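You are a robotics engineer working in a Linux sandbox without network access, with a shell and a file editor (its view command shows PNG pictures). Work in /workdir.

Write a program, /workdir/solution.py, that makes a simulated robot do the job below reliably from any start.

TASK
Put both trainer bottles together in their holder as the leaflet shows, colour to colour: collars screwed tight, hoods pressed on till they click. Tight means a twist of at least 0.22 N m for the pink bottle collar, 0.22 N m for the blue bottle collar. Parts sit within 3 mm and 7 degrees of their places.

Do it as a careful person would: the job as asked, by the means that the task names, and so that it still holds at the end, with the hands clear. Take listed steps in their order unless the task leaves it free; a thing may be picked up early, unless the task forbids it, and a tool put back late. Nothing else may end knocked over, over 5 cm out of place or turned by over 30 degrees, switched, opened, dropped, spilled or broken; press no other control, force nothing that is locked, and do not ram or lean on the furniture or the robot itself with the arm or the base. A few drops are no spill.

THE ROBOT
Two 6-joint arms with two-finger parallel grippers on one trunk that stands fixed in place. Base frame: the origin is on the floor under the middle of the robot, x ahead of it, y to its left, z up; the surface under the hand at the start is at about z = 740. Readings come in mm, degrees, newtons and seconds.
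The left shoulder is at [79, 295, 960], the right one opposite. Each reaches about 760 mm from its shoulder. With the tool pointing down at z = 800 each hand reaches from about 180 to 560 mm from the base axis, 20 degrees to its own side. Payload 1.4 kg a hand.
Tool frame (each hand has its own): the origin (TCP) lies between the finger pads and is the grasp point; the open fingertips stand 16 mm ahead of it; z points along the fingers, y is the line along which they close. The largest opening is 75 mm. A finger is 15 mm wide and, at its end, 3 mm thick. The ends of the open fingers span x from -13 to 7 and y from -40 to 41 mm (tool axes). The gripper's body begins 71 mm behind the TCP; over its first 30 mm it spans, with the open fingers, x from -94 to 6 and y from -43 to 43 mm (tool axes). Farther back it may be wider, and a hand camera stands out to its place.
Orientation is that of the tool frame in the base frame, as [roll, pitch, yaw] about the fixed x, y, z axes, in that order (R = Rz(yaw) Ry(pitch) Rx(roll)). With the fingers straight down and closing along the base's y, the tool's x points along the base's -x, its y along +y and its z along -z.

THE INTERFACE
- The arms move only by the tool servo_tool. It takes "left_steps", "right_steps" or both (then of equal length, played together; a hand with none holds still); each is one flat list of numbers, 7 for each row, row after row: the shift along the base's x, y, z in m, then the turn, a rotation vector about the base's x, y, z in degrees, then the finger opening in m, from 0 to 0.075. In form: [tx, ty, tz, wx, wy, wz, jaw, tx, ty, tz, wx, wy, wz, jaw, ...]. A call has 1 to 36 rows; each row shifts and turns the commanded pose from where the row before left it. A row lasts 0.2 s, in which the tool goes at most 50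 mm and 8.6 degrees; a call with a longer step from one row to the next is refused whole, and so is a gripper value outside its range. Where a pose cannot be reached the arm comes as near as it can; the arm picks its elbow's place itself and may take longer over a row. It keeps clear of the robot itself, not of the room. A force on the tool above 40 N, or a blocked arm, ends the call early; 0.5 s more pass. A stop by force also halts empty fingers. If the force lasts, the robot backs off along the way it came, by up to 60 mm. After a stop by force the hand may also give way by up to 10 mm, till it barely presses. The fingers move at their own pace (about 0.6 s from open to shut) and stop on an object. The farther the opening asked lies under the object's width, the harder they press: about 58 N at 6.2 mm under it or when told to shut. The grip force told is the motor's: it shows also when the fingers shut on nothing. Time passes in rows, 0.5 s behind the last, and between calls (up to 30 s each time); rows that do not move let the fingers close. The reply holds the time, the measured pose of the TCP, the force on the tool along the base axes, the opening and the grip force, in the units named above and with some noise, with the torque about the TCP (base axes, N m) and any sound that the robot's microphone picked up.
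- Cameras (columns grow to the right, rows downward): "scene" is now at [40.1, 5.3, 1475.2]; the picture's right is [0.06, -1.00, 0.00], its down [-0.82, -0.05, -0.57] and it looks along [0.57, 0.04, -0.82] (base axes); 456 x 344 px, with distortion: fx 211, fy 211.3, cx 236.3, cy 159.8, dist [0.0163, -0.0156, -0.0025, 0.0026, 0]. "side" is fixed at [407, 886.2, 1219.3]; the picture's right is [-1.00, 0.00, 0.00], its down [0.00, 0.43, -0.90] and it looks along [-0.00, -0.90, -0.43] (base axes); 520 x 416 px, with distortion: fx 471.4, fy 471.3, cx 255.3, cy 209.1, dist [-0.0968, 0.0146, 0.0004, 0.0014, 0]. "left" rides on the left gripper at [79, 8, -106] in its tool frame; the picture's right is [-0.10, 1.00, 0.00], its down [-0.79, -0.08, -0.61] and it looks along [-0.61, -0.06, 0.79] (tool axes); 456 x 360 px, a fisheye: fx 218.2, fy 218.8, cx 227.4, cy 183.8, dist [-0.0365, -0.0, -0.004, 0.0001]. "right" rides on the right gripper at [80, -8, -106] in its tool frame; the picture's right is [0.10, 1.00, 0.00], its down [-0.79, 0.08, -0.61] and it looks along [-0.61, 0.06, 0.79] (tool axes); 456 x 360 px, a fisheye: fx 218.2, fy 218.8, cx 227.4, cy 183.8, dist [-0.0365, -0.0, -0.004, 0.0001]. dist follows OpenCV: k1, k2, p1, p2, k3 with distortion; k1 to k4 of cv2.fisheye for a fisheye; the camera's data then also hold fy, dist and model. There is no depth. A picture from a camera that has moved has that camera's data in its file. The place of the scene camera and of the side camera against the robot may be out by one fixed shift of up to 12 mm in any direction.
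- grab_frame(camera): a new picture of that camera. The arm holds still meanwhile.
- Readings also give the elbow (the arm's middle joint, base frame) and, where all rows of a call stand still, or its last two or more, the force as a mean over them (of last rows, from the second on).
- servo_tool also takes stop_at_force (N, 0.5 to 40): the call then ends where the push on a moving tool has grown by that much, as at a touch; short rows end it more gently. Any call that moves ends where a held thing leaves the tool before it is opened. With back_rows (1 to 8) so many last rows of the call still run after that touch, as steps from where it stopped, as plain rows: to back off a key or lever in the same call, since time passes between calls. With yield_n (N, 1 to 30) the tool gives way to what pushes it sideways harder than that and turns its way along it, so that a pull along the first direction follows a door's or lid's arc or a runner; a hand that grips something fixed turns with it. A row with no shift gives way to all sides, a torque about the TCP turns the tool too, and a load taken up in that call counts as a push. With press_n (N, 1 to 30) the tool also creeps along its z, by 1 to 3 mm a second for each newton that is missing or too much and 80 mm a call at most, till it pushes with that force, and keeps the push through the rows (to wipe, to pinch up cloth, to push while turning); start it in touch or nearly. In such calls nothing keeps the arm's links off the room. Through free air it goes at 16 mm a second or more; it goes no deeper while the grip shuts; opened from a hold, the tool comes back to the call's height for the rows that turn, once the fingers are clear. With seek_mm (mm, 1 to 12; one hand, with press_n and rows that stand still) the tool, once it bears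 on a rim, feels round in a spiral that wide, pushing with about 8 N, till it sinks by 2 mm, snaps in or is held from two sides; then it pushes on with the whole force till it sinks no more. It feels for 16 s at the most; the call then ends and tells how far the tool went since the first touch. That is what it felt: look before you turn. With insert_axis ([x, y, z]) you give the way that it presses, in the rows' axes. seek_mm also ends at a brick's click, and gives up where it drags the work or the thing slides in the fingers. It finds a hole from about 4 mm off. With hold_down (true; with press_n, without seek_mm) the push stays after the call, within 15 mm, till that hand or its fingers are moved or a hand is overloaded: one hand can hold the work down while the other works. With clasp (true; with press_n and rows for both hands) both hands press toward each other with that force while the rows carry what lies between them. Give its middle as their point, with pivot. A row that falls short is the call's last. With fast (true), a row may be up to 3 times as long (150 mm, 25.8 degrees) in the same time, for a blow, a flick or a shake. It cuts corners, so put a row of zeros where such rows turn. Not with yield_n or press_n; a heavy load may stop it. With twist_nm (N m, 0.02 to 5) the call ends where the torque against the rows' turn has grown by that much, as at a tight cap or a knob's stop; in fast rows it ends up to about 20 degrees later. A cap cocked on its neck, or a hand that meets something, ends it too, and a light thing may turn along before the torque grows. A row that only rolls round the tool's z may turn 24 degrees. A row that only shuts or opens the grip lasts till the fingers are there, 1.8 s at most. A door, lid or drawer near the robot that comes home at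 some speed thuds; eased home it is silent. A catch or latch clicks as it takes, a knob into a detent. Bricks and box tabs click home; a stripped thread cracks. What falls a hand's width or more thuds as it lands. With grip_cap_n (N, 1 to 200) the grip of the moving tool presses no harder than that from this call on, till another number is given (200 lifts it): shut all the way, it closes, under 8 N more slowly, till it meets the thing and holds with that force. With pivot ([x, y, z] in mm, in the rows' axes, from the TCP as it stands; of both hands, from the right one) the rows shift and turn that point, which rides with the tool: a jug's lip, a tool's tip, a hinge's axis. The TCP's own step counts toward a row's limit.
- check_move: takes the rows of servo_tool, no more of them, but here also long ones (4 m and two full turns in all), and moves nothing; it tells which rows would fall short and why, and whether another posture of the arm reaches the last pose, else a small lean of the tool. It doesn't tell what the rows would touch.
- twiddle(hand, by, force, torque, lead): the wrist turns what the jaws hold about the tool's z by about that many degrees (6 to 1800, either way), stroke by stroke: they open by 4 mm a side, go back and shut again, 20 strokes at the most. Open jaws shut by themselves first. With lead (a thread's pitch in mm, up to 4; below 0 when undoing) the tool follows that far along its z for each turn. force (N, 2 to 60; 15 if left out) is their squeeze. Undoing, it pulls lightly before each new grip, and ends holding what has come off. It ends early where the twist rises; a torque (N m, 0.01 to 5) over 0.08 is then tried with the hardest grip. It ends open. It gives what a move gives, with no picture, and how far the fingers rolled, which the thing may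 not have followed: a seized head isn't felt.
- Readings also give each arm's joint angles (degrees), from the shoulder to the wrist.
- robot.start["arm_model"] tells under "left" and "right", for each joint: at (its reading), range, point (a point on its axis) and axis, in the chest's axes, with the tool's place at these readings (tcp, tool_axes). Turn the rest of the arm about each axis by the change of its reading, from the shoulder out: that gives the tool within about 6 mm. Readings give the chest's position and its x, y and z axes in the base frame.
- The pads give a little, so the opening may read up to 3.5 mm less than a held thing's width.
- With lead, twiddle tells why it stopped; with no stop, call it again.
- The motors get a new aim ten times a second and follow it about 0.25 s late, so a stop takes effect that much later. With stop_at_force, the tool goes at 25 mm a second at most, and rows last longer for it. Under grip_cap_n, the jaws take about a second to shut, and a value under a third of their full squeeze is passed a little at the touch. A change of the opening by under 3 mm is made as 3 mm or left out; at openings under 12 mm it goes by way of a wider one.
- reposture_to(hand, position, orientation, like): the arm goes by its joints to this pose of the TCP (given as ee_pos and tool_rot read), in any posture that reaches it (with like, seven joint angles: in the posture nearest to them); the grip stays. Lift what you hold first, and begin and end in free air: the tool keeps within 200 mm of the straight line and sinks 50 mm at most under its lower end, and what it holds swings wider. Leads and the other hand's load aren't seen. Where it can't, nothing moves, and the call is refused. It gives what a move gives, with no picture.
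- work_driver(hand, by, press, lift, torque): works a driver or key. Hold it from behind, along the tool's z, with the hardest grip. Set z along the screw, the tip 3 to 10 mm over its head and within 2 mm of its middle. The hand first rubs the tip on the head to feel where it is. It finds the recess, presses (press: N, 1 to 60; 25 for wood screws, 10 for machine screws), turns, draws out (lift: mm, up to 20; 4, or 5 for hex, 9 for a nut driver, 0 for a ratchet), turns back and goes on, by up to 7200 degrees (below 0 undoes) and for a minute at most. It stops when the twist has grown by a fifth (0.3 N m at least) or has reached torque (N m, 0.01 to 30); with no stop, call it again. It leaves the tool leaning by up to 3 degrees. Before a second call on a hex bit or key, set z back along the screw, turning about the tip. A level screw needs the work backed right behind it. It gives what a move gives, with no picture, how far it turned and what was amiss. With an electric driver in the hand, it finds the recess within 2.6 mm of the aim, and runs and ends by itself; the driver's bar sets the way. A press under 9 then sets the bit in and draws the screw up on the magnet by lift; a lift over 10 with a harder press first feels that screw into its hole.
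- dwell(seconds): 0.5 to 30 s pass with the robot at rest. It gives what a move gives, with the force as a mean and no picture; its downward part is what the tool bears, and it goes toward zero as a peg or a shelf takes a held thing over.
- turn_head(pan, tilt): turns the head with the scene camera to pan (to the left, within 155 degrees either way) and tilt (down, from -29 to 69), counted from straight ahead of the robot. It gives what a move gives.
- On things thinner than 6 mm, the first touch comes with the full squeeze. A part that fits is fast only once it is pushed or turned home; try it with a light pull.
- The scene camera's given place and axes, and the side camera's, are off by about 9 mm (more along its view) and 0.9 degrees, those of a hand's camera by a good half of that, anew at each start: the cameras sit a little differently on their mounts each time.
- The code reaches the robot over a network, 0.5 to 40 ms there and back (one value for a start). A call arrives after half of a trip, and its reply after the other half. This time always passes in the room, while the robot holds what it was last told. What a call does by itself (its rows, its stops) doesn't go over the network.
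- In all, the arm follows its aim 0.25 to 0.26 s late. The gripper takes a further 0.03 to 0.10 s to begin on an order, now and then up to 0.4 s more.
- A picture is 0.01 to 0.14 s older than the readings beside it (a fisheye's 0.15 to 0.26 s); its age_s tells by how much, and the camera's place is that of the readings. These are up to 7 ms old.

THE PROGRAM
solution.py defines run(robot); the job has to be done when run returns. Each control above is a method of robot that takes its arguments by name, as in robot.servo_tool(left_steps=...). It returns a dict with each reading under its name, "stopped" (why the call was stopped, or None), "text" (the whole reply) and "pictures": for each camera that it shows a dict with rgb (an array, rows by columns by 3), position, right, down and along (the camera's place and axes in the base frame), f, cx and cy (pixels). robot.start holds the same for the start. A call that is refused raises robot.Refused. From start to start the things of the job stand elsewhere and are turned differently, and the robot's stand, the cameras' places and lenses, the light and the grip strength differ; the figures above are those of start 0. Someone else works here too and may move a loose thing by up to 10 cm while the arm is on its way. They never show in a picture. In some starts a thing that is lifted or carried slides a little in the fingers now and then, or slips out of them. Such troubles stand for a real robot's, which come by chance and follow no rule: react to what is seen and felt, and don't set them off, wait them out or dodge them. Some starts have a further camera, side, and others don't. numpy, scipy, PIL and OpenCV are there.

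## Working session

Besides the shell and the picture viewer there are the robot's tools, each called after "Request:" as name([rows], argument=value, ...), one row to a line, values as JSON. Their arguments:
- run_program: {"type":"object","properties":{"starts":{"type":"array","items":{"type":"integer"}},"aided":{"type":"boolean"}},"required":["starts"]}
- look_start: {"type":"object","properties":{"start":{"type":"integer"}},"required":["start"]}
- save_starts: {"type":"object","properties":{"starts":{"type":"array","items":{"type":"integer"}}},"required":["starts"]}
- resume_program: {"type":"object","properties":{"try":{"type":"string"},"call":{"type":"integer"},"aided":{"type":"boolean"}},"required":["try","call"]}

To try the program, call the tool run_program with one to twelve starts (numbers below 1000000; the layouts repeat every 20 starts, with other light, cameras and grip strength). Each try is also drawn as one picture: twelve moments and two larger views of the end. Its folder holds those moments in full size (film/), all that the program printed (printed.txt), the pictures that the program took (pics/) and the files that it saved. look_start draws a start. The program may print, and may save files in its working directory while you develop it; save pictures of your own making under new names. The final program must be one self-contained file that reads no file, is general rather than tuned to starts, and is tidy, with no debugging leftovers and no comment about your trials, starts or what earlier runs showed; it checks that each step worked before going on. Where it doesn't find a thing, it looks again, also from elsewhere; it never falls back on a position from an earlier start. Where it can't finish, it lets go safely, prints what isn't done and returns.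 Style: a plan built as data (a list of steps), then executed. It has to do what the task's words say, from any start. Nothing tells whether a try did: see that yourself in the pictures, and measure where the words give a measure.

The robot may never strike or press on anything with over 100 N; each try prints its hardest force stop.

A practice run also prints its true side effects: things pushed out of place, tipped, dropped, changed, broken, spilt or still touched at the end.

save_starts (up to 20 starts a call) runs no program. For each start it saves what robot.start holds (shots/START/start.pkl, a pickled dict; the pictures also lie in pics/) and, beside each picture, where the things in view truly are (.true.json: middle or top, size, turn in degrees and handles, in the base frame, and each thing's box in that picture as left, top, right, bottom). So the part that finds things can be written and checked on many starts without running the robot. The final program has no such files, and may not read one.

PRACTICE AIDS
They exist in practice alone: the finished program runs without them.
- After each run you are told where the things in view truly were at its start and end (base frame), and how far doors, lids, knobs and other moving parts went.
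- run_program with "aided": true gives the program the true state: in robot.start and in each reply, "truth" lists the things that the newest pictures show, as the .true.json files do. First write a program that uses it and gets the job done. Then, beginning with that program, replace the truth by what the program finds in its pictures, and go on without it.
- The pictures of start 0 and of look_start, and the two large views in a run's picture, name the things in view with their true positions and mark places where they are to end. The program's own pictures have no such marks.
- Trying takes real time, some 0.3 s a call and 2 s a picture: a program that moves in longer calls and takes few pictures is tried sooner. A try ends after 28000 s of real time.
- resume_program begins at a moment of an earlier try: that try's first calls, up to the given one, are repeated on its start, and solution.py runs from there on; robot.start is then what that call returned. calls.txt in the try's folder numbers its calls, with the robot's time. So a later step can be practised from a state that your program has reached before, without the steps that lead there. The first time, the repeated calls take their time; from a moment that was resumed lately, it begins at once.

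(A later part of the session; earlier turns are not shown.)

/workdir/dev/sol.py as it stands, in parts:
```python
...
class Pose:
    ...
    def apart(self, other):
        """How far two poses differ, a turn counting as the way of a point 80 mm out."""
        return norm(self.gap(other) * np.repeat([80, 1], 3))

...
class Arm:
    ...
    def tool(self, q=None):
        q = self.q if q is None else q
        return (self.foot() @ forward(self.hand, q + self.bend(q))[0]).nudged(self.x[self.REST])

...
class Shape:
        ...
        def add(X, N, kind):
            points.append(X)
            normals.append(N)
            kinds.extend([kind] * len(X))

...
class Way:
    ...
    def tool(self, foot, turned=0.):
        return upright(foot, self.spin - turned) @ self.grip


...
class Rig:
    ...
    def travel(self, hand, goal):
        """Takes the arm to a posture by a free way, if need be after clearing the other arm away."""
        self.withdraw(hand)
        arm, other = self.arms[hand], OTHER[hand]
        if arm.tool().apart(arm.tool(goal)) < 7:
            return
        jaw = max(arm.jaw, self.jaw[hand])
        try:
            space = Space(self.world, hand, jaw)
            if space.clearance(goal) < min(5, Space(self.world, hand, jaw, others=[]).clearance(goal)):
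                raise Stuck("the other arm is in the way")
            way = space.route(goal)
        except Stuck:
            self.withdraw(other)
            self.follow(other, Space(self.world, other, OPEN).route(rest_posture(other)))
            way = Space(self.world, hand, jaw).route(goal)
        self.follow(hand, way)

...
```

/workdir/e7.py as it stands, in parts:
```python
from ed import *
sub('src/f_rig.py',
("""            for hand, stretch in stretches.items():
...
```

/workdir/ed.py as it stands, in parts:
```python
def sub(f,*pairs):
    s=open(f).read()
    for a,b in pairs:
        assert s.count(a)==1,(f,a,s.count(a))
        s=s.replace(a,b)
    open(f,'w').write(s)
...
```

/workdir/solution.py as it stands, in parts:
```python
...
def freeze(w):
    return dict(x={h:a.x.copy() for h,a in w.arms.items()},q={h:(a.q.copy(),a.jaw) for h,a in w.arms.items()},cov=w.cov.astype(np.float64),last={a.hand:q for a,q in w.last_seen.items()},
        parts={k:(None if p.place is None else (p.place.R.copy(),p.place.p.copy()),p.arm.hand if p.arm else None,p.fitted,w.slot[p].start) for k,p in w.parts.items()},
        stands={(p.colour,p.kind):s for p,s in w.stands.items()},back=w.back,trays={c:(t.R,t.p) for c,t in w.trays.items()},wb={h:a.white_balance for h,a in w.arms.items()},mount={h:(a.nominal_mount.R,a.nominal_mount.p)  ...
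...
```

```bash
cd /workdir; grep -h "HEARD" runs/024_*/out.txt | sed -E 's/HEARD [0-9]+ //; s/[0-9]+(\.[0-9]+)?/N/g' | sort | uniq -c; for d in runs/024_*; do echo -n "$(grep -c 'HEARD.*snap' $d/out.txt) "; done; echo
python3 - <<'E'
from ed import *
sub('src/f_rig.py',("arm.tool().apart(arm.tool(goal)) < 7:","arm.tool().apart(arm.tool(goal)) < 15:"),
 ('"""Takes the arm to a posture by a free way, if need be after clearing the other arm away."""','"""Takes the arm to a posture, or near it, by a free way; if need be it first clears the other arm away."""'))
E
python3 build.py final; rm -rf /tmp/src_025; cp -r src /tmp/src_025; awk 'length>120{print FILENAME": "FNR}' solution.py; wc -l solution.py; grep -n "open(\|pickle\|truth\|/workdir\|import " solution.py; grep -n "#" solution.py | cut -c1-130
python3 - <<'E'
import ast,re
s=open('/workdir/solution.py').read(); t=ast.parse(s)
names=set()
for n in ast.walk(t):
    if isinstance(n,(ast.FunctionDef,ast.ClassDef)): names.add(n.name)
for n in t.body:
    if isinstance(n,ast.Assign):
        for x in ast.walk(n.targets[0]):
            if isinstance(x,ast.Name): names.add(x.id)
print('used once:',[n for n in names if len(re.findall(r'\b'+n+r'\b',s))<2])
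E
export OMP_NUM_THREADS=1 OPENBLAS_NUM_THREADS=1; echo 2 17 4 14 | tr ' ' '\n' | xargs -P2 -I{} sh -c 'python3 t_mock.py {} > /tmp/mock/{}.txt 2>&1'; for i in 2 17 4 14; do sed 's/np.float64//g;s/array//g' /tmp/mock/$i.txt | tail -6 | tr '\n' ' ' | cut -c1-300; echo; done; cmp solution.py dev/sol.py && echo final
```

```text
     24    snap
2 2 2 2 2 2 2 2 2 2 2 2 
2061 solution.py
7:import itertools
8:from contextlib import suppress
9:from dataclasses import dataclass
11:import cv2
12:import numpy as np
13:from scipy.spatial.distance import cdist
14:from scipy.spatial.transform import Rotation
18:# ---------------------------------------------------------------- geometry and kinematics
190:# ---------------------------------------------------------------- the arms and their cameras
447:# ---------------------------------------------------------------- the parts and their outlines
749:# ---------------------------------------------------------------- what is where
1015:# ---------------------------------------------------------------- keeping clear
1030:    grasp: float      # of the pinch over the part's foot
1031:    width: float      # of the part between the fingers
1032:    force: float      # of the grip, N
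1033:    lift: float       # till it is free of what it stood on
1034:    seat: float       # of its foot over the bottle's, when it is home
1035:    clear: float      # over the seat, where it is free to move sideways
1036:    mouth: float      # over the seat, where it has to be in line
1037:    drop: float       # over the seat, where it is let go
1038:    rest: float       # over the seat, the most at which it counts as on
1039:    rim: float        # over the seat, of what it has to meet
1395:# ---------------------------------------------------------------- moving and looking
1613:# ---------------------------------------------------------------- the job
used once: ['__str__', '__getattr__', '__matmul__']
== layout 2 [0, 0] [([548., -57.]), ([520.,  71.])] Both bottles are put together.    t 805 calls 700 pics 280 cpu 74 on 12 snap 2 {'pink': (0.39), 'blue': (0.4)} ring err [(-0.0), (-0.0)] gap ((16.1), 363) pen (0,) side 43.1 

== layout 17 [0, 0] [([278.,  22.]), ([376., -64.])] Both bottles are put together.    t 760 calls 657 pics 272 cpu 122 on 12 snap 2 {'pink': (0.4), 'blue': (0.4)} ring err [(-0.0), (-0.0)] gap ((15.6), 73) pen (0,) side 18.7 

== layout 4 [0, 0] [([235.,  41.]), ([365.,  45.])] Both bottles are put together.    t 767 calls 662 pics 274 cpu 126 on 12 snap 2 {'pink': (0.4), 'blue': (0.4)} ring err [(-0.0), (-0.0)] gap ((5.6), 386) pen (0,) side 25.3 

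== layout 14 [0, 0] [([306.,  -8.]), ([430.,  30.])] Both bottles are put together.    t 740 calls 656 pics 273 cpu 90 on 12 snap 2 {'pink': (0.4), 'blue': (0.4)} ring err [(-0.0), (0.0)] gap ((13.8), 181) pen (0,) side 23.1 

final
```

Request:
run_program(starts=[141,143,144,145,147,148,150,154,142,157,146,160], aided=false)

```text
start 141: the program ran to its end; ended at 1069 s after 831 calls; force stops 0; side effects: none; picture: runs/025_start141/film.png
truly, at the start (base frame, mm): twin bottle holder middle [436.0, 78.0, 754.0], turned -42.0 degrees; pink trainer bottle middle [501.0, 273.0, 800.0], turned -92.0 degrees; pink handle ring middle [492.0, 394.0, 777.0], turned -92.0 degrees; vent straw middle [413.0, 439.0, 793.0], turned -92.0 degrees; wide teat middle [427.0, 322.0, 764.0], turned -92.0 degrees; blue trainer bottle middle [511.0, -137.0, 800.0], turned 65.0 degrees; blue handle ring middle [488.0, -270.0, 777.0], turned -94.0 degrees; vent straw middle [406.0, -308.0, 793.0], turned -94.0 degrees; wide teat middle [431.0, -193.0, 764.0], turned -94.0 degrees; pink bottle collar middle [365.0, 274.0, 756.0], turned -92.0 degrees; pink teat hood middle [366.0, 377.0, 766.0], turned -92.0 degrees; blue bottle collar middle [374.0, -139.0, 756.0], turned -94.0 degrees; blue teat hood middle [365.0, -242.0, 766.0], turned -94.0 degrees; cream bottle tray middle [437.0, -222.0, 773.0], turned -94.0 degrees; white bottle tray middle [436.0, 350.0, 773.0], turned -92.0 degrees
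truly, at the end (base frame, mm): twin bottle holder middle [434.0, 78.0, 754.0], turned -43.0 degrees; pink trainer bottle middle [387.0, 122.0, 804.0], turned 58.0 degrees; pink handle ring middle [387.0, 123.0, 812.0], turned -42.0 degrees; vent straw middle [387.0, 122.0, 823.0], turned 36.0 degrees; wide teat middle [387.0, 123.0, 881.0], turned 47.0 degrees; blue trainer bottle middle [482.0, 34.0, 804.0], turned 85.0 degrees; blue handle ring middle [482.0, 35.0, 812.0], turned -42.0 degrees; vent straw middle [482.0, 35.0, 823.0], turned -54.0 degrees; wide teat middle [482.0, 34.0, 881.0], turned -72.0 degrees; pink bottle collar middle [387.0, 122.0, 857.0], turned -166.0 degrees; pink teat hood middle [387.0, 122.0, 886.0], turned -137.0 degrees; blue bottle collar middle [482.0, 34.0, 857.0], turned 113.0 degrees; blue teat hood middle [482.0, 34.0, 886.0], turned -64.0 degrees; white bottle tray middle [436.0, 350.0, 773.0], turned -92.0 degrees; cream bottle tray middle [437.0, -222.0, 773.0], turned -94.0 degrees
fit blue teat: the blue teat is not where it was
Both bottles are put together.

start 143: the program ran to its end; ended at 378 s after 275 calls; force stops 0; side effects: none; picture: runs/025_start143/film.png
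truly, at the start (base frame, mm): twin bottle holder middle [414.0, 59.0, 754.0], turned -30.0 degrees; pink trainer bottle middle [509.0, 237.0, 800.0], turned -88.0 degrees; pink handle ring middle [491.0, 356.0, 777.0], turned -88.0 degrees; vent straw middle [409.0, 396.0, 793.0], turned -88.0 degrees; wide teat middle [431.0, 281.0, 764.0], turned -88.0 degrees; blue trainer bottle middle [575.0, -99.0, 796.0], turned 50.0 degrees; blue handle ring middle [520.0, -327.0, 777.0], turned -91.0 degrees; vent straw middle [440.0, -369.0, 793.0], turned -91.0 degrees; wide teat middle [458.0, -253.0, 764.0], turned -91.0 degrees; pink bottle collar middle [373.0, 228.0, 756.0], turned -88.0 degrees; pink teat hood middle [367.0, 331.0, 766.0], turned -88.0 degrees; blue bottle collar middle [399.0, -203.0, 756.0], turned -91.0 degrees; blue teat hood middle [395.0, -306.0, 766.0], turned -91.0 degrees; white bottle tray middle [438.0, 309.0, 773.0], turned -88.0 degrees; cream bottle tray middle [466.0, -281.0, 773.0], turned -91.0 degrees; tap lever middle [438.0, -455.0, 608.0], turned -90.0 degrees
truly, at the end (base frame, mm): twin bottle holder middle [414.0, 59.0, 754.0], turned -30.0 degrees; pink trainer bottle middle [357.0, 91.0, 804.0], turned -117.0 degrees; pink handle ring middle [357.0, 91.0, 812.0], turned 150.0 degrees; vent straw middle [409.0, 396.0, 793.0], turned -88.0 degrees; wide teat middle [431.0, 281.0, 764.0], turned -88.0 degrees; blue trainer bottle middle [470.0, 27.0, 804.0], turned 70.0 degrees; blue handle ring middle [520.0, -328.0, 777.0], turned -89.0 degrees; vent straw middle [439.0, -369.0, 793.0], turned -91.0 degrees; wide teat middle [458.0, -253.0, 764.0], turned -91.0 degrees; pink bottle collar middle [373.0, 228.0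, 756.0], turned -88.0 degrees; pink teat hood middle [367.0, 331.0, 766.0], turned -88.0 degrees; blue bottle collar middle [398.0, -203.0, 756.0], turned -91.0 degrees; blue teat hood middle [395.0, -306.0, 766.0], turned -91.0 degrees; white bottle tray middle [438.0, 309.0, 773.0], turned -88.0 degrees; cream bottle tray middle [465.0, -281.0, 773.0], turned -91.0 degrees; thumb nut middle [475.0, -455.0, 619.0], turned -90.0 degrees
fit blue bottle: the blue bottle has not been found
fit blue bottle: the blue bottle has left the hand
fit blue ring: the blue ring has not been found
fit blue ring: the blue ring has left the hand
fit blue ring: the blue ring has left the hand
fit blue ring: the blue ring has left the hand
fit blue ring: the blue ring has left the hand
Not done: fit blue ring, fit pink straw, fit blue straw, fit pink teat, fit blue teat, fit pink collar, screw down pink collar, tighten pink collar, align pink ring, fit blue collar, screw down blue collar, tighten blue collar, align blue ring, fit pink hood, fit blue hood, check pink hood, check blue hood

start 144: the program ran to its end; ended at 1143 s after 856 calls; force stops 0; side effects: none; picture: runs/025_start144/film.png
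truly, at the start (base frame, mm): twin bottle holder middle [300.0, 43.0, 754.0], turned 2.0 degrees; pink trainer bottle middle [414.0, 301.0, 800.0], turned -83.0 degrees; pink handle ring middle [387.0, 419.0, 777.0], turned -83.0 degrees; vent straw middle [303.0, 452.0, 793.0], turned -83.0 degrees; wide teat middle [333.0, 339.0, 764.0], turned -83.0 degrees; blue trainer bottle middle [418.0, -166.0, 800.0], turned -89.0 degrees; blue handle ring middle [407.0, -287.0, 777.0], turned -89.0 degrees; vent straw middle [328.0, -331.0, 793.0], turned -89.0 degrees; wide teat middle [343.0, -215.0, 764.0], turned -89.0 degrees; pink bottle collar middle [280.0, 282.0, 756.0], turned -83.0 degrees; pink teat hood middle [265.0, 384.0, 766.0], turned -83.0 degrees; blue bottle collar middle [282.0, -166.0, 756.0], turned -89.0 degrees; blue teat hood middle [282.0, -269.0, 766.0], turned -89.0 degrees; cream bottle tray middle [351.0, -243.0, 773.0], turned -89.0 degrees; white bottle tray middle [338.0, 368.0, 773.0], turned -83.0 degrees; trainer bottle leaflet middle [611.0, 56.0, 873.0], turned -84.0 degrees
truly, at the end (base frame, mm): twin bottle holder middle [302.0, 47.0, 754.0], turned 0.0 degrees; pink trainer bottle middle [237.0, 48.0, 804.0], turned -78.0 degrees; pink handle ring middle [236.0, 48.0, 812.0], turned -179.0 degrees; vent straw middle [237.0, 48.0, 823.0], turned -162.0 degrees; wide teat middle [237.0, 47.0, 881.0], turned -155.0 degrees; blue trainer bottle middle [367.0, 46.0, 804.0], turned 160.0 degrees; blue handle ring middle [367.0, 47.0, 812.0], turned 180.0 degrees; vent straw middle [367.0, 47.0, 823.0], turned 176.0 degrees; wide teat middle [367.0, 47.0, 881.0], turned -114.0 degrees; pink bottle collar middle [237.0, 48.0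, 857.0], turned 41.0 degrees; pink teat hood middle [237.0, 48.0, 886.0], turned 163.0 degrees; blue bottle collar middle [367.0, 46.0, 857.0], turned -37.0 degrees; blue teat hood middle [367.0, 46.0, 886.0], turned -103.0 degrees; white bottle tray middle [337.0, 368.0, 773.0], turned -83.0 degrees; cream bottle tray middle [351.0, -243.0, 773.0], turned -89.0 degrees
fit blue ring: the blue ring is not where it was
Both bottles are put together.

start 145: the program ran to its end; ended at 1068 s after 809 calls; force stops 0; side effects: none; picture: runs/025_start145/film.png
truly, at the start (base frame, mm): twin bottle holder middle [485.0, -96.0, 754.0], turned -64.0 degrees; pink trainer bottle middle [557.0, 105.0, 800.0], turned -91.0 degrees; pink handle ring middle [547.0, 225.0, 777.0], turned -91.0 degrees; vent straw middle [468.0, 270.0, 793.0], turned -91.0 degrees; wide teat middle [482.0, 154.0, 764.0], turned -91.0 degrees; blue trainer bottle middle [558.0, -295.0, 800.0], turned -90.0 degrees; blue handle ring middle [545.0, -415.0, 777.0], turned -90.0 degrees; vent straw middle [465.0, -458.0, 793.0], turned -90.0 degrees; wide teat middle [482.0, -342.0, 764.0], turned -90.0 degrees; pink bottle collar middle [421.0, 105.0, 756.0], turned -91.0 degrees; pink teat hood middle [422.0, 208.0, 766.0], turned -91.0 degrees; blue bottle collar middle [422.0, -292.0, 756.0], turned -90.0 degrees; blue teat hood middle [420.0, -395.0, 766.0], turned -90.0 degrees; cream bottle tray middle [490.0, -370.0, 773.0], turned -90.0 degrees; white bottle tray middle [491.0, 182.0, 773.0], turned -91.0 degrees
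truly, at the end (base frame, mm): twin bottle holder middle [485.0, -96.0, 754.0], turned -63.0 degrees; pink trainer bottle middle [457.0, -38.0, 804.0], turned 93.0 degrees; pink handle ring middle [457.0, -38.0, 812.0], turned 116.0 degrees; vent straw middle [457.0, -37.0, 823.0], turned 81.0 degrees; wide teat middle [457.0, -37.0, 881.0], turned 91.0 degrees; blue trainer bottle middle [515.0, -154.0, 804.0], turned -77.0 degrees; blue handle ring middle [515.0, -154.0, 812.0], turned -64.0 degrees; vent straw middle [515.0, -154.0, 823.0], turned -58.0 degrees; wide teat middle [514.0, -154.0, 881.0], turned -83.0 degrees; pink bottle collar middle [457.0, -38.0, 857.0], turned -54.0 degrees; pink teat hood middle [457.0, -38.0, 886.0], turned -117.0 degrees; blue bottle collar middle [515.0, -154.0, 857.0], turned 131.0 degrees; blue teat hood middle [515.0, -154.0, 886.0], turned -71.0 degrees; cream bottle tray middle [488.0, -370.0, 773.0], turned -90.0 degrees; white bottle tray middle [491.0, 182.0, 773.0], turned -91.0 degrees
Both bottles are put together.

start 147: the program ran to its end; ended at 1016 s after 736 calls; force stops 0; side effects: none; picture: runs/025_start147/film.png
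truly, at the start (base frame, mm): twin bottle holder middle [320.0, 26.0, 754.0], turned 151.0 degrees; pink trainer bottle middle [513.0, 332.0, 796.0], turned 28.0 degrees; pink handle ring middle [395.0, 385.0, 777.0], turned -90.0 degrees; vent straw middle [315.0, 428.0, 793.0], turned -90.0 degrees; wide teat middle [332.0, 312.0, 764.0], turned -90.0 degrees; blue trainer bottle middle [418.0, -175.0, 800.0], turned -176.0 degrees; blue handle ring middle [403.0, -281.0, 777.0], turned -84.0 degrees; vent straw middle [328.0, -332.0, 793.0], turned -84.0 degrees; wide teat middle [333.0, -215.0, 764.0], turned -84.0 degrees; pink bottle collar middle [272.0, 262.0, 756.0], turned -90.0 degrees; pink teat hood middle [270.0, 365.0, 766.0], turned -90.0 degrees; blue bottle collar middle [269.0, -171.0, 756.0], turned -84.0 degrees; blue teat hood middle [277.0, -274.0, 766.0], turned -84.0 degrees; white bottle tray middle [340.0, 340.0, 773.0], turned -90.0 degrees; cream bottle tray middle [344.0, -242.0, 773.0], turned -84.0 degrees; trainer bottle leaflet middle [611.0, 38.0, 873.0], turned -98.0 degrees
truly, at the end (base frame, mm): twin bottle holder middle [320.0, 26.0, 754.0], turned 151.0 degrees; pink trainer bottle middle [377.0, -6.0, 804.0], turned -21.0 degrees; pink handle ring middle [378.0, -6.0, 812.0], turned 152.0 degrees; vent straw middle [377.0, -6.0, 823.0], turned -170.0 degrees; wide teat middle [377.0, -6.0, 881.0], turned -167.0 degrees; blue trainer bottle middle [264.0, 57.0, 804.0], turned -136.0 degrees; blue handle ring middle [264.0, 57.0, 812.0], turned -28.0 degrees; vent straw middle [264.0, 58.0, 823.0], turned -23.0 degrees; wide teat middle [264.0, 57.0, 881.0], turned -59.0 degrees; pink bottle collar middle [377.0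, -6.0, 857.0], turned 106.0 degrees; pink teat hood middle [377.0, -6.0, 886.0], turned 172.0 degrees; blue bottle collar middle [264.0, 57.0, 857.0], turned 88.0 degrees; blue teat hood middle [264.0, 57.0, 886.0], turned -93.0 degrees; white bottle tray middle [340.0, 340.0, 773.0], turned -90.0 degrees; cream bottle tray middle [347.0, -243.0, 773.0], turned -84.0 degrees
Both bottles are put together.

start 148: the program ran to its end; ended at 1038 s after 809 calls; force stops 0; side effects: none; picture: runs/025_start148/film.png
truly, at the start (base frame, mm): twin bottle holder middle [449.0, -36.0, 754.0], turned 158.0 degrees; pink trainer bottle middle [499.0, 177.0, 800.0], turned -103.0 degrees; pink handle ring middle [512.0, 297.0, 777.0], turned -103.0 degrees; vent straw middle [444.0, 356.0, 793.0], turned -103.0 degrees; wide teat middle [435.0, 239.0, 764.0], turned -103.0 degrees; blue trainer bottle middle [516.0, -228.0, 800.0], turned -91.0 degrees; blue handle ring middle [501.0, -348.0, 777.0], turned -91.0 degrees; vent straw middle [421.0, -391.0, 793.0], turned -91.0 degrees; wide teat middle [439.0, -275.0, 764.0], turned -91.0 degrees; pink bottle collar middle [366.0, 203.0, 756.0], turned -103.0 degrees; pink teat hood middle [386.0, 304.0, 766.0], turned -103.0 degrees; blue bottle collar middle [380.0, -224.0, 756.0], turned -91.0 degrees; blue teat hood middle [377.0, -327.0, 766.0], turned -91.0 degrees; white bottle tray middle [449.0, 265.0, 773.0], turned -103.0 degrees; cream bottle tray middle [447.0, -303.0, 773.0], turned -91.0 degrees
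truly, at the end (base frame, mm): twin bottle holder middle [450.0, -35.0, 754.0], turned 158.0 degrees; pink trainer bottle middle [510.0, -59.0, 804.0], turned -126.0 degrees; pink handle ring middle [511.0, -59.0, 812.0], turned 159.0 degrees; vent straw middle [510.0, -59.0, 823.0], turned -150.0 degrees; wide teat middle [511.0, -59.0, 881.0], turned -128.0 degrees; blue trainer bottle middle [389.0, -10.0, 804.0], turned -50.0 degrees; blue handle ring middle [390.0, -11.0, 812.0], turned -22.0 degrees; vent straw middle [390.0, -10.0, 823.0], turned -32.0 degrees; wide teat middle [390.0, -10.0, 881.0], turned -46.0 degrees; pink bottle collar middle [510.0, -59.0, 857.0], turned 73.0 degrees; pink teat hood middle [510.0, -59.0, 886.0], turned -145.0 degrees; blue bottle collar middle [389.0, -10.0, 857.0], turned 114.0 degrees; blue teat hood middle [389.0, -10.0, 886.0], turned -36.0 degrees; cream bottle tray middle [447.0, -303.0, 773.0], turned -91.0 degrees; white bottle tray middle [448.0, 265.0, 773.0], turned -102.0 degrees
Both bottles are put together.

start 150: the program ran to its end; ended at 1063 s after 804 calls; force stops 0; side effects: none; picture: runs/025_start150/film.png
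truly, at the start (base frame, mm): twin bottle holder middle [394.0, 50.0, 754.0], turned -94.0 degrees; pink trainer bottle middle [452.0, 265.0, 800.0], turned -97.0 degrees; pink handle ring middle [453.0, 386.0, 777.0], turned -97.0 degrees; vent straw middle [379.0, 438.0, 793.0], turned -97.0 degrees; wide teat middle [382.0, 320.0, 764.0], turned -97.0 degrees; blue trainer bottle middle [504.0, -40.0, 796.0], turned 10.0 degrees; blue handle ring middle [446.0, -275.0, 777.0], turned -91.0 degrees; vent straw middle [365.0, -316.0, 793.0], turned -91.0 degrees; wide teat middle [384.0, -201.0, 764.0], turned -91.0 degrees; pink bottle collar middle [317.0, 278.0, 756.0], turned -97.0 degrees; pink teat hood middle [327.0, 380.0, 766.0], turned -97.0 degrees; blue bottle collar middle [325.0, -150.0, 756.0], turned -91.0 degrees; blue teat hood middle [321.0, -253.0, 766.0], turned -91.0 degrees; white bottle tray middle [393.0, 347.0, 773.0], turned -97.0 degrees; cream bottle tray middle [392.0, -229.0, 773.0], turned -91.0 degrees; trainer bottle leaflet middle [678.0, 25.0, 873.0], turned -85.0 degrees
truly, at the end (base frame, mm): twin bottle holder middle [392.0, 50.0, 754.0], turned -94.0 degrees; pink trainer bottle middle [396.0, 115.0, 804.0], turned 56.0 degrees; pink handle ring middle [395.0, 115.0, 812.0], turned -93.0 degrees; vent straw middle [396.0, 115.0, 823.0], turned 32.0 degrees; wide teat middle [397.0, 115.0, 881.0], turned 44.0 degrees; blue trainer bottle middle [387.0, -15.0, 804.0], turned 14.0 degrees; blue handle ring middle [387.0, -16.0, 812.0], turned -93.0 degrees; vent straw middle [387.0, -15.0, 823.0], turned -49.0 degrees; wide teat middle [387.0, -16.0, 881.0], turned -57.0 degrees; pink bottle collar middle [396.0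, 115.0, 857.0], turned -176.0 degrees; pink teat hood middle [396.0, 115.0, 886.0], turned -142.0 degrees; blue bottle collar middle [387.0, -15.0, 857.0], turned 89.0 degrees; blue teat hood middle [387.0, -15.0, 886.0], turned -81.0 degrees; white bottle tray middle [393.0, 347.0, 773.0], turned -97.0 degrees; cream bottle tray middle [392.0, -229.0, 773.0], turned -91.0 degrees
fit blue bottle: the blue bottle does not sit right
Both bottles are put together.

start 154: the program ran to its end; ended at 971 s after 738 calls; force stops 0; side effects: none; picture: runs/025_start154/film.png
truly, at the start (base frame, mm): twin bottle holder middle [368.0, 11.0, 754.0], turned 17.0 degrees; pink trainer bottle middle [506.0, 191.0, 796.0], turned -143.0 degrees; pink handle ring middle [395.0, 285.0, 777.0], turned -90.0 degrees; vent straw middle [315.0, 328.0, 793.0], turned -90.0 degrees; wide teat middle [332.0, 212.0, 764.0], turned -90.0 degrees; blue trainer bottle middle [417.0, -224.0, 800.0], turned -88.0 degrees; blue handle ring middle [408.0, -344.0, 777.0], turned -88.0 degrees; vent straw middle [329.0, -390.0, 793.0], turned -88.0 degrees; wide teat middle [342.0, -274.0, 764.0], turned -88.0 degrees; pink bottle collar middle [272.0, 162.0, 756.0], turned -90.0 degrees; pink teat hood middle [270.0, 265.0, 766.0], turned -90.0 degrees; blue bottle collar middle [281.0, -226.0, 756.0], turned -88.0 degrees; blue teat hood middle [282.0, -329.0, 766.0], turned -88.0 degrees; white bottle tray middle [340.0, 240.0, 773.0], turned -90.0 degrees; cream bottle tray middle [351.0, -301.0, 773.0], turned -88.0 degrees; trainer bottle leaflet middle [627.0, -79.0, 873.0], turned -89.0 degrees
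truly, at the end (base frame, mm): twin bottle holder middle [368.0, 12.0, 754.0], turned 16.0 degrees; pink trainer bottle middle [306.0, -7.0, 804.0], turned -180.0 degrees; pink handle ring middle [305.0, -7.0, 812.0], turned -162.0 degrees; vent straw middle [306.0, -7.0, 823.0], turned -151.0 degrees; wide teat middle [305.0, -7.0, 881.0], turned -129.0 degrees; blue trainer bottle middle [431.0, 30.0, 804.0], turned -60.0 degrees; blue handle ring middle [432.0, 30.0, 812.0], turned 17.0 degrees; vent straw middle [431.0, 30.0, 823.0], turned -4.0 degrees; wide teat middle [431.0, 30.0, 881.0], turned -74.0 degrees; pink bottle collar middle [306.0, -7.0, 857.0], turned 128.0 degrees; pink teat hood middle [306.0, -7.0, 886.0], turned -86.0 degrees; blue bottle collar middle [431.0, 30.0, 857.0], turned 37.0 degrees; blue teat hood middle [431.0, 30.0, 886.0], turned -120.0 degrees; cream bottle tray middle [351.0, -301.0, 773.0], turned -88.0 degrees; white bottle tray middle [340.0, 240.0, 773.0], turned -90.0 degrees
Both bottles are put together.

start 142: the program ran to its end; ended at 1074 s after 811 calls; force stops 0; side effects: none; picture: runs/025_start142/film.png
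truly, at the start (base frame, mm): twin bottle holder middle [534.0, 7.0, 754.0], turned 102.0 degrees; pink trainer bottle middle [644.0, 238.0, 796.0], turned -167.0 degrees; pink handle ring middle [545.0, 335.0, 777.0], turned -90.0 degrees; vent straw middle [465.0, 378.0, 793.0], turned -90.0 degrees; wide teat middle [482.0, 262.0, 764.0], turned -90.0 degrees; blue trainer bottle middle [566.0, -202.0, 800.0], turned -93.0 degrees; blue handle ring middle [547.0, -321.0, 777.0], turned -93.0 degrees; vent straw middle [465.0, -360.0, 793.0], turned -93.0 degrees; wide teat middle [488.0, -245.0, 764.0], turned -93.0 degrees; pink bottle collar middle [422.0, 212.0, 756.0], turned -90.0 degrees; pink teat hood middle [420.0, 315.0, 766.0], turned -90.0 degrees; blue bottle collar middle [431.0, -192.0, 756.0], turned -93.0 degrees; blue teat hood middle [423.0, -294.0, 766.0], turned -93.0 degrees; white bottle tray middle [490.0, 290.0, 773.0], turned -90.0 degrees; cream bottle tray middle [494.0, -273.0, 773.0], turned -93.0 degrees
truly, at the end (base frame, mm): twin bottle holder middle [529.0, 8.0, 754.0], turned 101.0 degrees; pink trainer bottle middle [542.0, -56.0, 804.0], turned 156.0 degrees; pink handle ring middle [542.0, -57.0, 812.0], turned -77.0 degrees; vent straw middle [542.0, -56.0, 823.0], turned -142.0 degrees; wide teat middle [541.0, -56.0, 881.0], turned -133.0 degrees; blue trainer bottle middle [517.0, 72.0, 804.0], turned -57.0 degrees; blue handle ring middle [517.0, 72.0, 812.0], turned -79.0 degrees; vent straw middle [517.0, 73.0, 823.0], turned -38.0 degrees; wide teat middle [517.0, 72.0, 881.0], turned -78.0 degrees; pink bottle collar middle [542.0, -56.0, 857.0], turned 67.0 degrees; pink teat hood middle [542.0, -56.0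, 886.0], turned -125.0 degrees; blue bottle collar middle [517.0, 72.0, 857.0], turned 102.0 degrees; blue teat hood middle [517.0, 72.0, 886.0], turned -51.0 degrees; white bottle tray middle [490.0, 290.0, 773.0], turned -90.0 degrees; cream bottle tray middle [494.0, -273.0, 773.0], turned -93.0 degrees
Both bottles are put together.

start 157: the program ran to its end; ended at 1006 s after 739 calls; force stops 0; side effects: none; picture: runs/025_start157/film.png
truly, at the start (base frame, mm): twin bottle holder middle [327.0, -21.0, 754.0], turned -41.0 degrees; pink trainer bottle middle [420.0, 218.0, 800.0], turned -86.0 degrees; pink handle ring middle [398.0, 337.0, 777.0], turned -86.0 degrees; vent straw middle [315.0, 374.0, 793.0], turned -86.0 degrees; wide teat middle [341.0, 259.0, 764.0], turned -86.0 degrees; blue trainer bottle middle [421.0, -213.0, 800.0], turned -90.0 degrees; blue handle ring middle [408.0, -333.0, 777.0], turned -90.0 degrees; vent straw middle [329.0, -377.0, 793.0], turned -90.0 degrees; wide teat middle [345.0, -260.0, 764.0], turned -90.0 degrees; pink bottle collar middle [285.0, 205.0, 756.0], turned -86.0 degrees; pink teat hood middle [275.0, 307.0, 766.0], turned -86.0 degrees; blue bottle collar middle [285.0, -211.0, 756.0], turned -90.0 degrees; blue teat hood middle [283.0, -314.0, 766.0], turned -90.0 degrees; cream bottle tray middle [353.0, -288.0, 773.0], turned -90.0 degrees; white bottle tray middle [346.0, 288.0, 773.0], turned -86.0 degrees; trainer bottle leaflet middle [629.0, -10.0, 873.0], turned -79.0 degrees
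truly, at the end (base frame, mm): twin bottle holder middle [326.0, -22.0, 754.0], turned -41.0 degrees; pink trainer bottle middle [278.0, 21.0, 804.0], turned 48.0 degrees; pink handle ring middle [278.0, 20.0, 812.0], turned -40.0 degrees; vent straw middle [278.0, 21.0, 824.0], turned 18.0 degrees; wide teat middle [278.0, 21.0, 881.0], turned 48.0 degrees; blue trainer bottle middle [375.0, -65.0, 804.0], turned -64.0 degrees; blue handle ring middle [376.0, -65.0, 812.0], turned -40.0 degrees; vent straw middle [376.0, -65.0, 823.0], turned -35.0 degrees; wide teat middle [376.0, -65.0, 881.0], turned -70.0 degrees; pink bottle collar middle [278.0, 21.0, 858.0], turned 66.0 degrees; pink teat hood middle [278.0, 21.0, 886.0], turned 171.0 degrees; blue bottle collar middle [375.0, -65.0, 857.0], turned 93.0 degrees; blue teat hood middle [375.0, -65.0, 886.0], turned 10.0 degrees; white bottle tray middle [346.0, 288.0, 773.0], turned -86.0 degrees; cream bottle tray middle [354.0, -288.0, 773.0], turned -90.0 degrees
Both bottles are put together.

start 146: the program ran to its end; ended at 959 s after 770 calls; force stops 0; side effects: none; picture: runs/025_start146/film.png
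truly, at the start (base frame, mm): twin bottle holder middle [431.0, 52.0, 754.0], turned -174.0 degrees; pink trainer bottle middle [502.0, 166.0, 796.0], turned -120.0 degrees; pink handle ring middle [507.0, 361.0, 777.0], turned -96.0 degrees; vent straw middle [431.0, 411.0, 793.0], turned -96.0 degrees; wide teat middle [437.0, 294.0, 764.0], turned -96.0 degrees; blue trainer bottle middle [570.0, -49.0, 796.0], turned 9.0 degrees; blue handle ring middle [512.0, -275.0, 777.0], turned -83.0 degrees; vent straw middle [437.0, -328.0, 793.0], turned -83.0 degrees; wide teat middle [440.0, -211.0, 764.0], turned -83.0 degrees; pink bottle collar middle [373.0, 250.0, 756.0], turned -96.0 degrees; pink teat hood middle [381.0, 353.0, 766.0], turned -96.0 degrees; blue bottle collar middle [374.0, -169.0, 756.0], turned -83.0 degrees; blue teat hood middle [385.0, -271.0, 766.0], turned -83.0 degrees; cream bottle tray middle [451.0, -238.0, 773.0], turned -83.0 degrees; white bottle tray middle [448.0, 321.0, 773.0], turned -96.0 degrees
truly, at the end (base frame, mm): twin bottle holder middle [431.0, 52.0, 754.0], turned -174.0 degrees; pink trainer bottle middle [496.0, 59.0, 804.0], turned -128.0 degrees; pink handle ring middle [496.0, 58.0, 812.0], turned -172.0 degrees; vent straw middle [497.0, 59.0, 823.0], turned -144.0 degrees; wide teat middle [497.0, 59.0, 881.0], turned -132.0 degrees; blue trainer bottle middle [367.0, 45.0, 804.0], turned 36.0 degrees; blue handle ring middle [367.0, 45.0, 812.0], turned 6.0 degrees; vent straw middle [367.0, 45.0, 824.0], turned -33.0 degrees; wide teat middle [367.0, 45.0, 881.0], turned -56.0 degrees; pink bottle collar middle [496.0, 59.0, 857.0], turned 90.0 degrees; pink teat hood middle [496.0, 59.0, 886.0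], turned -134.0 degrees; blue bottle collar middle [367.0, 45.0, 858.0], turned -97.0 degrees; blue teat hood middle [367.0, 45.0, 886.0], turned -39.0 degrees; white bottle tray middle [448.0, 321.0, 773.0], turned -96.0 degrees; cream bottle tray middle [452.0, -237.0, 773.0], turned -83.0 degrees
Both bottles are put together.

start 160: the program ran to its end; ended at 978 s after 759 calls; force stops 0; side effects: none; picture: runs/025_start160/film.png
truly, at the start (base frame, mm): twin bottle holder middle [481.0, 70.0, 754.0], turned -82.0 degrees; pink trainer bottle middle [599.0, 171.0, 796.0], turned 59.0 degrees; pink handle ring middle [561.0, 400.0, 777.0], turned -89.0 degrees; vent straw middle [480.0, 441.0, 793.0], turned -89.0 degrees; wide teat middle [500.0, 325.0, 764.0], turned -89.0 degrees; blue trainer bottle middle [556.0, -162.0, 800.0], turned -85.0 degrees; blue handle ring middle [553.0, -283.0, 777.0], turned -85.0 degrees; vent straw middle [477.0, -332.0, 793.0], turned -85.0 degrees; wide teat middle [485.0, -215.0, 764.0], turned -85.0 degrees; pink bottle collar middle [441.0, 274.0, 756.0], turned -89.0 degrees; pink teat hood middle [437.0, 377.0, 766.0], turned -89.0 degrees; blue bottle collar middle [421.0, -170.0, 756.0], turned -85.0 degrees; blue teat hood middle [427.0, -273.0, 766.0], turned -85.0 degrees; white bottle tray middle [507.0, 354.0, 773.0], turned -89.0 degrees; cream bottle tray middle [495.0, -242.0, 773.0], turned -85.0 degrees
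truly, at the end (base frame, mm): twin bottle holder middle [480.0, 70.0, 754.0], turned -83.0 degrees; pink trainer bottle middle [472.0, 134.0, 804.0], turned -135.0 degrees; pink handle ring middle [473.0, 134.0, 812.0], turned 97.0 degrees; vent straw middle [472.0, 134.0, 823.0], turned 47.0 degrees; wide teat middle [472.0, 135.0, 881.0], turned 54.0 degrees; blue trainer bottle middle [488.0, 6.0, 804.0], turned -64.0 degrees; blue handle ring middle [489.0, 6.0, 812.0], turned -82.0 degrees; vent straw middle [489.0, 6.0, 823.0], turned -55.0 degrees; wide teat middle [489.0, 6.0, 881.0], turned -67.0 degrees; pink bottle collar middle [472.0, 134.0, 857.0], turned -144.0 degrees; pink teat hood middle [472.0, 134.0, 886.0], turned -122.0 degrees; blue bottle collar middle [488.0, 6.0, 857.0], turned 92.0 degrees; blue teat hood middle [488.0, 6.0, 886.0], turned -50.0 degrees; white bottle tray middle [507.0, 354.0, 773.0], turned -89.0 degrees; cream bottle tray middle [494.0, -242.0, 773.0], turned -86.0 degrees
Both bottles are put together.
```

```bash
cd /workdir; cmp solution.py dev/sol.py && echo final; ls runs/025_start143; ls runs/025_start143/pics | wc -l; ls runs/025_start143/pics | head -8; head -c 1800 runs/025_start143/calls.txt; echo; cat runs/025_start143/printed.txt | head -20
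```

```text
final
calls.txt
film
film.png
pics
printed.txt
solution.py
316
000_left.json
000_left.png
000_right.json
000_right.png
000_scene.json
000_scene.png
000_side.json
000_side.png
1 2.0 s servo_tool
2 2.0 s grab_frame
3 2.0 s grab_frame
4 4.9 s servo_tool
5 4.9 s grab_frame
6 4.9 s grab_frame
7 7.4 s servo_tool
8 7.4 s grab_frame
9 7.5 s grab_frame
10 10.2 s servo_tool
11 10.2 s grab_frame
12 10.2 s grab_frame
13 12.9 s servo_tool
14 12.9 s grab_frame
15 12.9 s grab_frame
16 15.7 s servo_tool
17 15.7 s grab_frame
18 15.7 s grab_frame
19 33.2 s servo_tool
20 33.2 s grab_frame
21 34.4 s servo_tool
22 34.4 s grab_frame
23 36.6 s servo_tool
24 36.6 s grab_frame
25 37.6 s servo_tool
26 40.0 s servo_tool
27 42.2 s servo_tool
28 42.2 s grab_frame
29 47.2 s servo_tool
30 47.2 s grab_frame
31 49.8 s servo_tool
32 49.8 s grab_frame
33 49.9 s grab_frame
34 51.0 s servo_tool
35 51.0 s grab_frame
36 51.2 s grab_frame
37 52.2 s servo_tool
38 52.3 s grab_frame
39 52.4 s grab_frame
40 53.5 s servo_tool
41 53.5 s grab_frame
42 53.7 s grab_frame
43 55.5 s servo_tool
44 57.2 s servo_tool
45 58.5 s servo_tool
46 58.5 s grab_frame
47 58.7 s grab_frame
48 60.1 s servo_tool
49 61.8 s servo_tool
50 61.8 s grab_frame
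51 62.0 s grab_frame
52 64.6 s servo_tool
53 68.1 s servo_tool
54 69.4 s servo_tool
55 69.4 s grab_frame
56 69.4 s grab_frame
57 72.3 s servo_tool
58 72.3 s grab_frame
59 72.3 s grab_frame
60 74.9 s servo_tool
61 74.9 s grab_frame
62 74.9 s grab_frame
63 77.6 s servo_tool
64 77.6 s grab_frame
65 77.6 s grab_frame
66 80.4 s servo_tool
67 80.4 s grab_frame
68 80.4 s grab_frame
69 83.1 s servo_tool
70 83.1 s grab_frame
71 83.2 s grab_frame
72 101.4 s servo_tool
73 101.4 s grab_frame
74 101.5 s grab_frame
75 102.7 s servo_tool
76 102.7 s grab_frame
77 104.8 s servo_tool
78 104.8 s grab_frame
79 107.2 s servo_tool
80 109.0 s servo_tool
81 109.0 s grab_frame
82 109.1 s grab_frame
83 109.1 s grab_frame
84 113.0 s servo_tool
85 114.3 s servo_tool
86 114.3 s grab_fra
fit blue bottle: the blue bottle has not been found
fit blue bottle: the blue bottle has left the hand
fit blue ring: the blue ring has not been found
fit blue ring: the blue ring has left the hand
fit blue ring: the blue ring has left the hand
fit blue ring: the blue ring has left the hand
fit blue ring: the blue ring has left the hand
Not done: fit blue ring, fit pink straw, fit blue straw, fit pink teat, fit blue teat, fit pink collar, screw down pink collar, tighten pink collar, align pink ring, fit blue collar, screw down blue collar, tighten blue collar, align blue ring, fit pink hood, fit blue hood, check pink hood, check blue hood
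```

View /workdir/runs/025_start143/film.png

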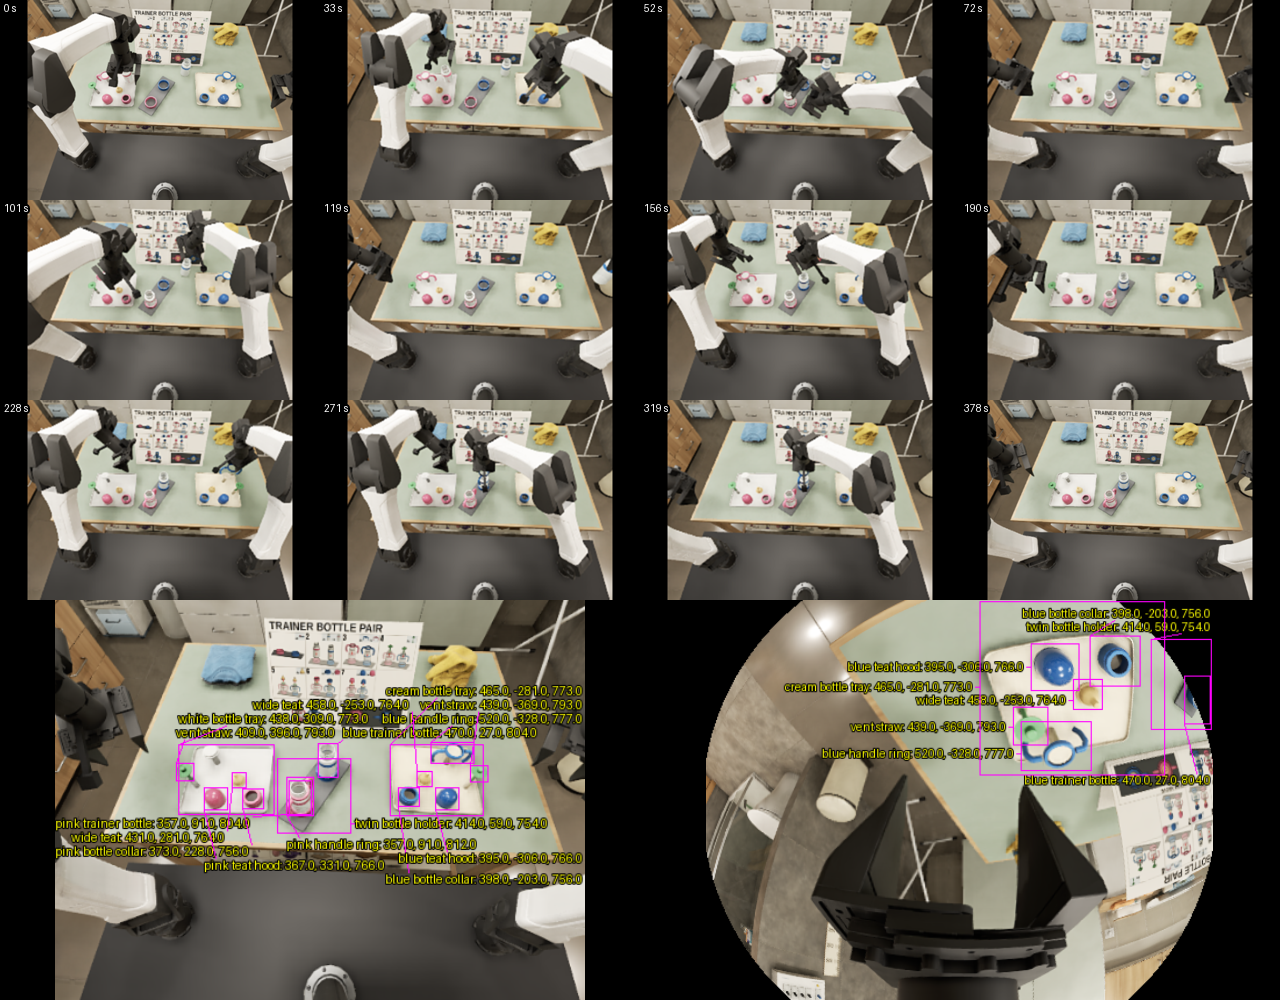

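```bash
cd /workdir; ls runs/025_start143/pics | grep png | tr '\n' ' ' | sed 's/.png//g'; echo; cat runs/025_start143/pics/081_right.json 2>/dev/null | head -40; awk '{print $1":"$2":"substr($4,1,1)}' runs/025_start143/calls.txt | tr '\n' ' '
```

```text
000_left 000_right 000_scene 000_side 002_left 003_right 005_left 006_right 009_left 010_right 012_left 013_right 016_left 017_right 019_left 020_right 023_left 025_left 027_left 032_left 035_right 037_left 038_left 040_left 041_right 044_left 045_right 047_left 048_right 053_left 054_right 057_left 058_right 063_left 064_right 067_left 068_right 070_left 071_right 074_left 075_right 077_left 078_right 081_left 082_right 085_right 086_right 088_right 090_right 094_right 095_left 096_right 100_left 101_right 103_left 104_right 107_left 108_right 110_left 111_right 113_left 114_right 117_left 118_right 121_left 123_right 124_right 126_right 127_left 129_right 130_left 135_left 136_right 139_left 140_right 143_left 145_left 147_left 150_left 153_right 155_left 156_left 158_left 159_right 161_left 162_right 167_left 168_right 171_left 172_right 177_left 178_right 180_left 181_right 183_left 184_right 186_left 187_right 190_left 191_right 193_left 194_right 197_right 199_right 201_right 204_right 207_left 209_right 210_left 211_right 215_left 216_right 218_left 219_right 221_left 222_right 224_left 225_right 227_left 228_right 231_left 232_right 234_left 237_right 238_left 239_right 242_left 243_right 245_left 246_right 248_left 249_right 252_left 253_right 255_left 256_right 258_left 259_right 262_left 264_right 265_left 266_right 269_left 270_right 273_left 274_right 276_left 277_right 279_left 280_right 282_left 283_right 285_left 286_right 289_left 291_right 292_left 293_right 
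1:2.0:s 2:2.0:g 3:2.0:g 4:4.9:s 5:4.9:g 6:4.9:g 7:7.4:s 8:7.4:g 9:7.5:g 10:10.2:s 11:10.2:g 12:10.2:g 13:12.9:s 14:12.9:g 15:12.9:g 16:15.7:s 17:15.7:g 18:15.7:g 19:33.2:s 20:33.2:g 21:34.4:s 22:34.4:g 23:36.6:s 24:36.6:g 25:37.6:s 26:40.0:s 27:42.2:s 28:42.2:g 29:47.2:s 30:47.2:g 31:49.8:s 32:49.8:g 33:49.9:g 34:51.0:s 35:51.0:g 36:51.2:g 37:52.2:s 38:52.3:g 39:52.4:g 40:53.5:s 41:53.5:g 42:53.7:g 43:55.5:s 44:57.2:s 45:58.5:s 46:58.5:g 47:58.7:g 48:60.1:s 49:61.8:s 50:61.8:g 51:62.0:g 52:64.6:s 53:68.1:s 54:69.4:s 55:69.4:g 56:69.4:g 57:72.3:s 58:72.3:g 59:72.3:g 60:74.9:s 61:74.9:g 62:74.9:g 63:77.6:s 64:77.6:g 65:77.6:g 66:80.4:s 67:80.4:g 68:80.4:g 69:83.1:s 70:83.1:g 71:83.2:g 72:101.4:s 73:101.4:g 74:101.5:g 75:102.7:s 76:102.7:g 77:104.8:s 78:104.8:g 79:107.2:s 80:109.0:s 81:109.0:g 82:109.1:g 83:109.1:g 84:113.0:s 85:114.3:s 86:114.3:g 87:114.3:g 88:117.8:s 89:117.8:g 90:117.9:g 91:119.2:s 92:119.2:g 93:119.2:g 94:121.5:s 95:121.5:g 96:121.5:g 97:124.1:s 98:124.1:g 99:124.1:g 100:126.8:s 101:126.8:g 102:126.8:g 103:135.9:s 104:135.9:g 105:139.0:s 106:139.0:g 107:139.2:g 108:140.3:s 109:140.3:g 110:140.4:g 111:141.5:s 112:141.5:g 113:141.7:g 114:143.6:s 115:145.3:s 116:146.6:s 117:146.6:g 118:146.8:g 119:148.2:s 120:150.0:s 121:150.0:g 122:150.1:g 123:155.9:s 124:155.9:g 125:157.1:s 126:157.1:g 127:159.5:s 128:159.5:g 129:162.1:s 130:164.0:s 131:164.0:g 132:166.9:s 133:166.9:g 134:172.2:s 135:172.2:g 136:172.4:g 137:173.5:s 138:173.5:g 139:173.8:g 140:174.9:s 141:174.9:g 142:175.0:g 143:176.9:s 144:178.6:s 145:179.7:s 146:179.7:g 147:180.0:g 148:181.4:s 149:182.7:s 150:182.7:g 151:182.8:g 152:186.0:s 153:189.8:s 154:191.1:s 155:191.1:g 156:191.1:g 157:194.3:s 158:194.3:g 159:194.3:g 160:196.8:s 161:196.8:g 162:196.8:g 163:199.6:s 164:199.6:g 165:199.6:g 166:202.3:s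 167:202.3:g 168:202.3:g 169:205.0:s 170:205.1:g 171:205.1:g 172:213.6:s 173:213.6:g 174:214.8:s 175:214.8:g 176:217.2:s 177:217.2:g 178:219.8:s 179:221.7:s 180:221.7:g 181:227.6:s 182:227.6:g 183:234.1:s 184:234.1:g 185:234.3:g 186:234.3:g 187:239.3:s 188:240.6:s 189:240.6:g 190:240.6:g 191:245.0:s 192:245.0:g 193:245.0:g 194:247.5:s 195:247.5:g 196:247.5:g 197:250.2:s 198:250.2:g 199:250.3:g 200:253.1:s 201:253.1:g 202:253.1:g 203:255.9:s 204:255.9:g 205:255.9:g 206:266.3:s 207:266.3:g 208:270.9:s 209:270.9:g 210:271.2:g 211:271.2:g 212:276.1:s 213:277.5:s 214:277.5:g 215:277.5:g 216:281.8:s 217:281.8:g 218:281.9:g 219:283.2:s 220:283.2:g 221:283.2:g 222:285.7:s 223:285.7:g 224:285.8:g 225:288.3:s 226:288.3:g 227:288.3:g 228:291.0:s 229:291.0:g 230:291.1:g 231:302.5:s 232:302.5:g 233:309.1:s 234:309.2:g 235:309.3:g 236:309.3:g 237:314.4:s 238:315.7:s 239:315.7:g 240:315.7:g 241:318.8:s 242:318.8:g 243:318.9:g 244:321.4:s 245:321.4:g 246:321.4:g 247:324.9:s 248:324.9:g 249:325.0:g 250:327.7:s 251:327.7:g 252:327.7:g 253:330.4:s 254:330.4:g 255:330.4:g 256:341.5:s 257:341.5:g 258:346.1:s 259:346.1:g 260:346.3:g 261:346.3:g 262:352.6:s 263:354.5:s 264:356.2:s 265:357.9:s 266:359.6:s 267:361.3:s 268:363.0:s 269:364.7:s 270:366.4:s 271:367.8:s 272:369.1:s 273:370.4:s 274:375.1:s 275:378.1:s 
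```

```bash
cd /workdir; cat runs/025_start143/pics/085_right.json; echo; python3 - <<'E'
import cv2,numpy as np
d='runs/025_start143/pics/'
N=['003_right','013_right','085_right','086_right','209_right','211_right','237_right','238_left','239_right']
I=[cv2.putText(cv2.imread(d+n+'.png')[::-1,::-1].copy(),n,(5,20),0,.6,(0,255,255),2) for n in N]
cv2.imwrite('v/a.png',np.vstack([np.hstack(I[k:k+3]) for k in (0,3,6)]))
E
```

```text
{"position": [456.9, -143.6, 942.3], "right": [-0.4251, 0.9018, -0.0775], "down": [0.2439, 0.1966, 0.9497], "along": [0.8717, 0.3848, -0.3035], "f": 218.2, "cx": 227.4, "cy": 183.8, "fy": 218.8, "dist": [-0.0365, -0.0, -0.004, 0.0001], "model": "fisheye", "age_s": 0.198}
```

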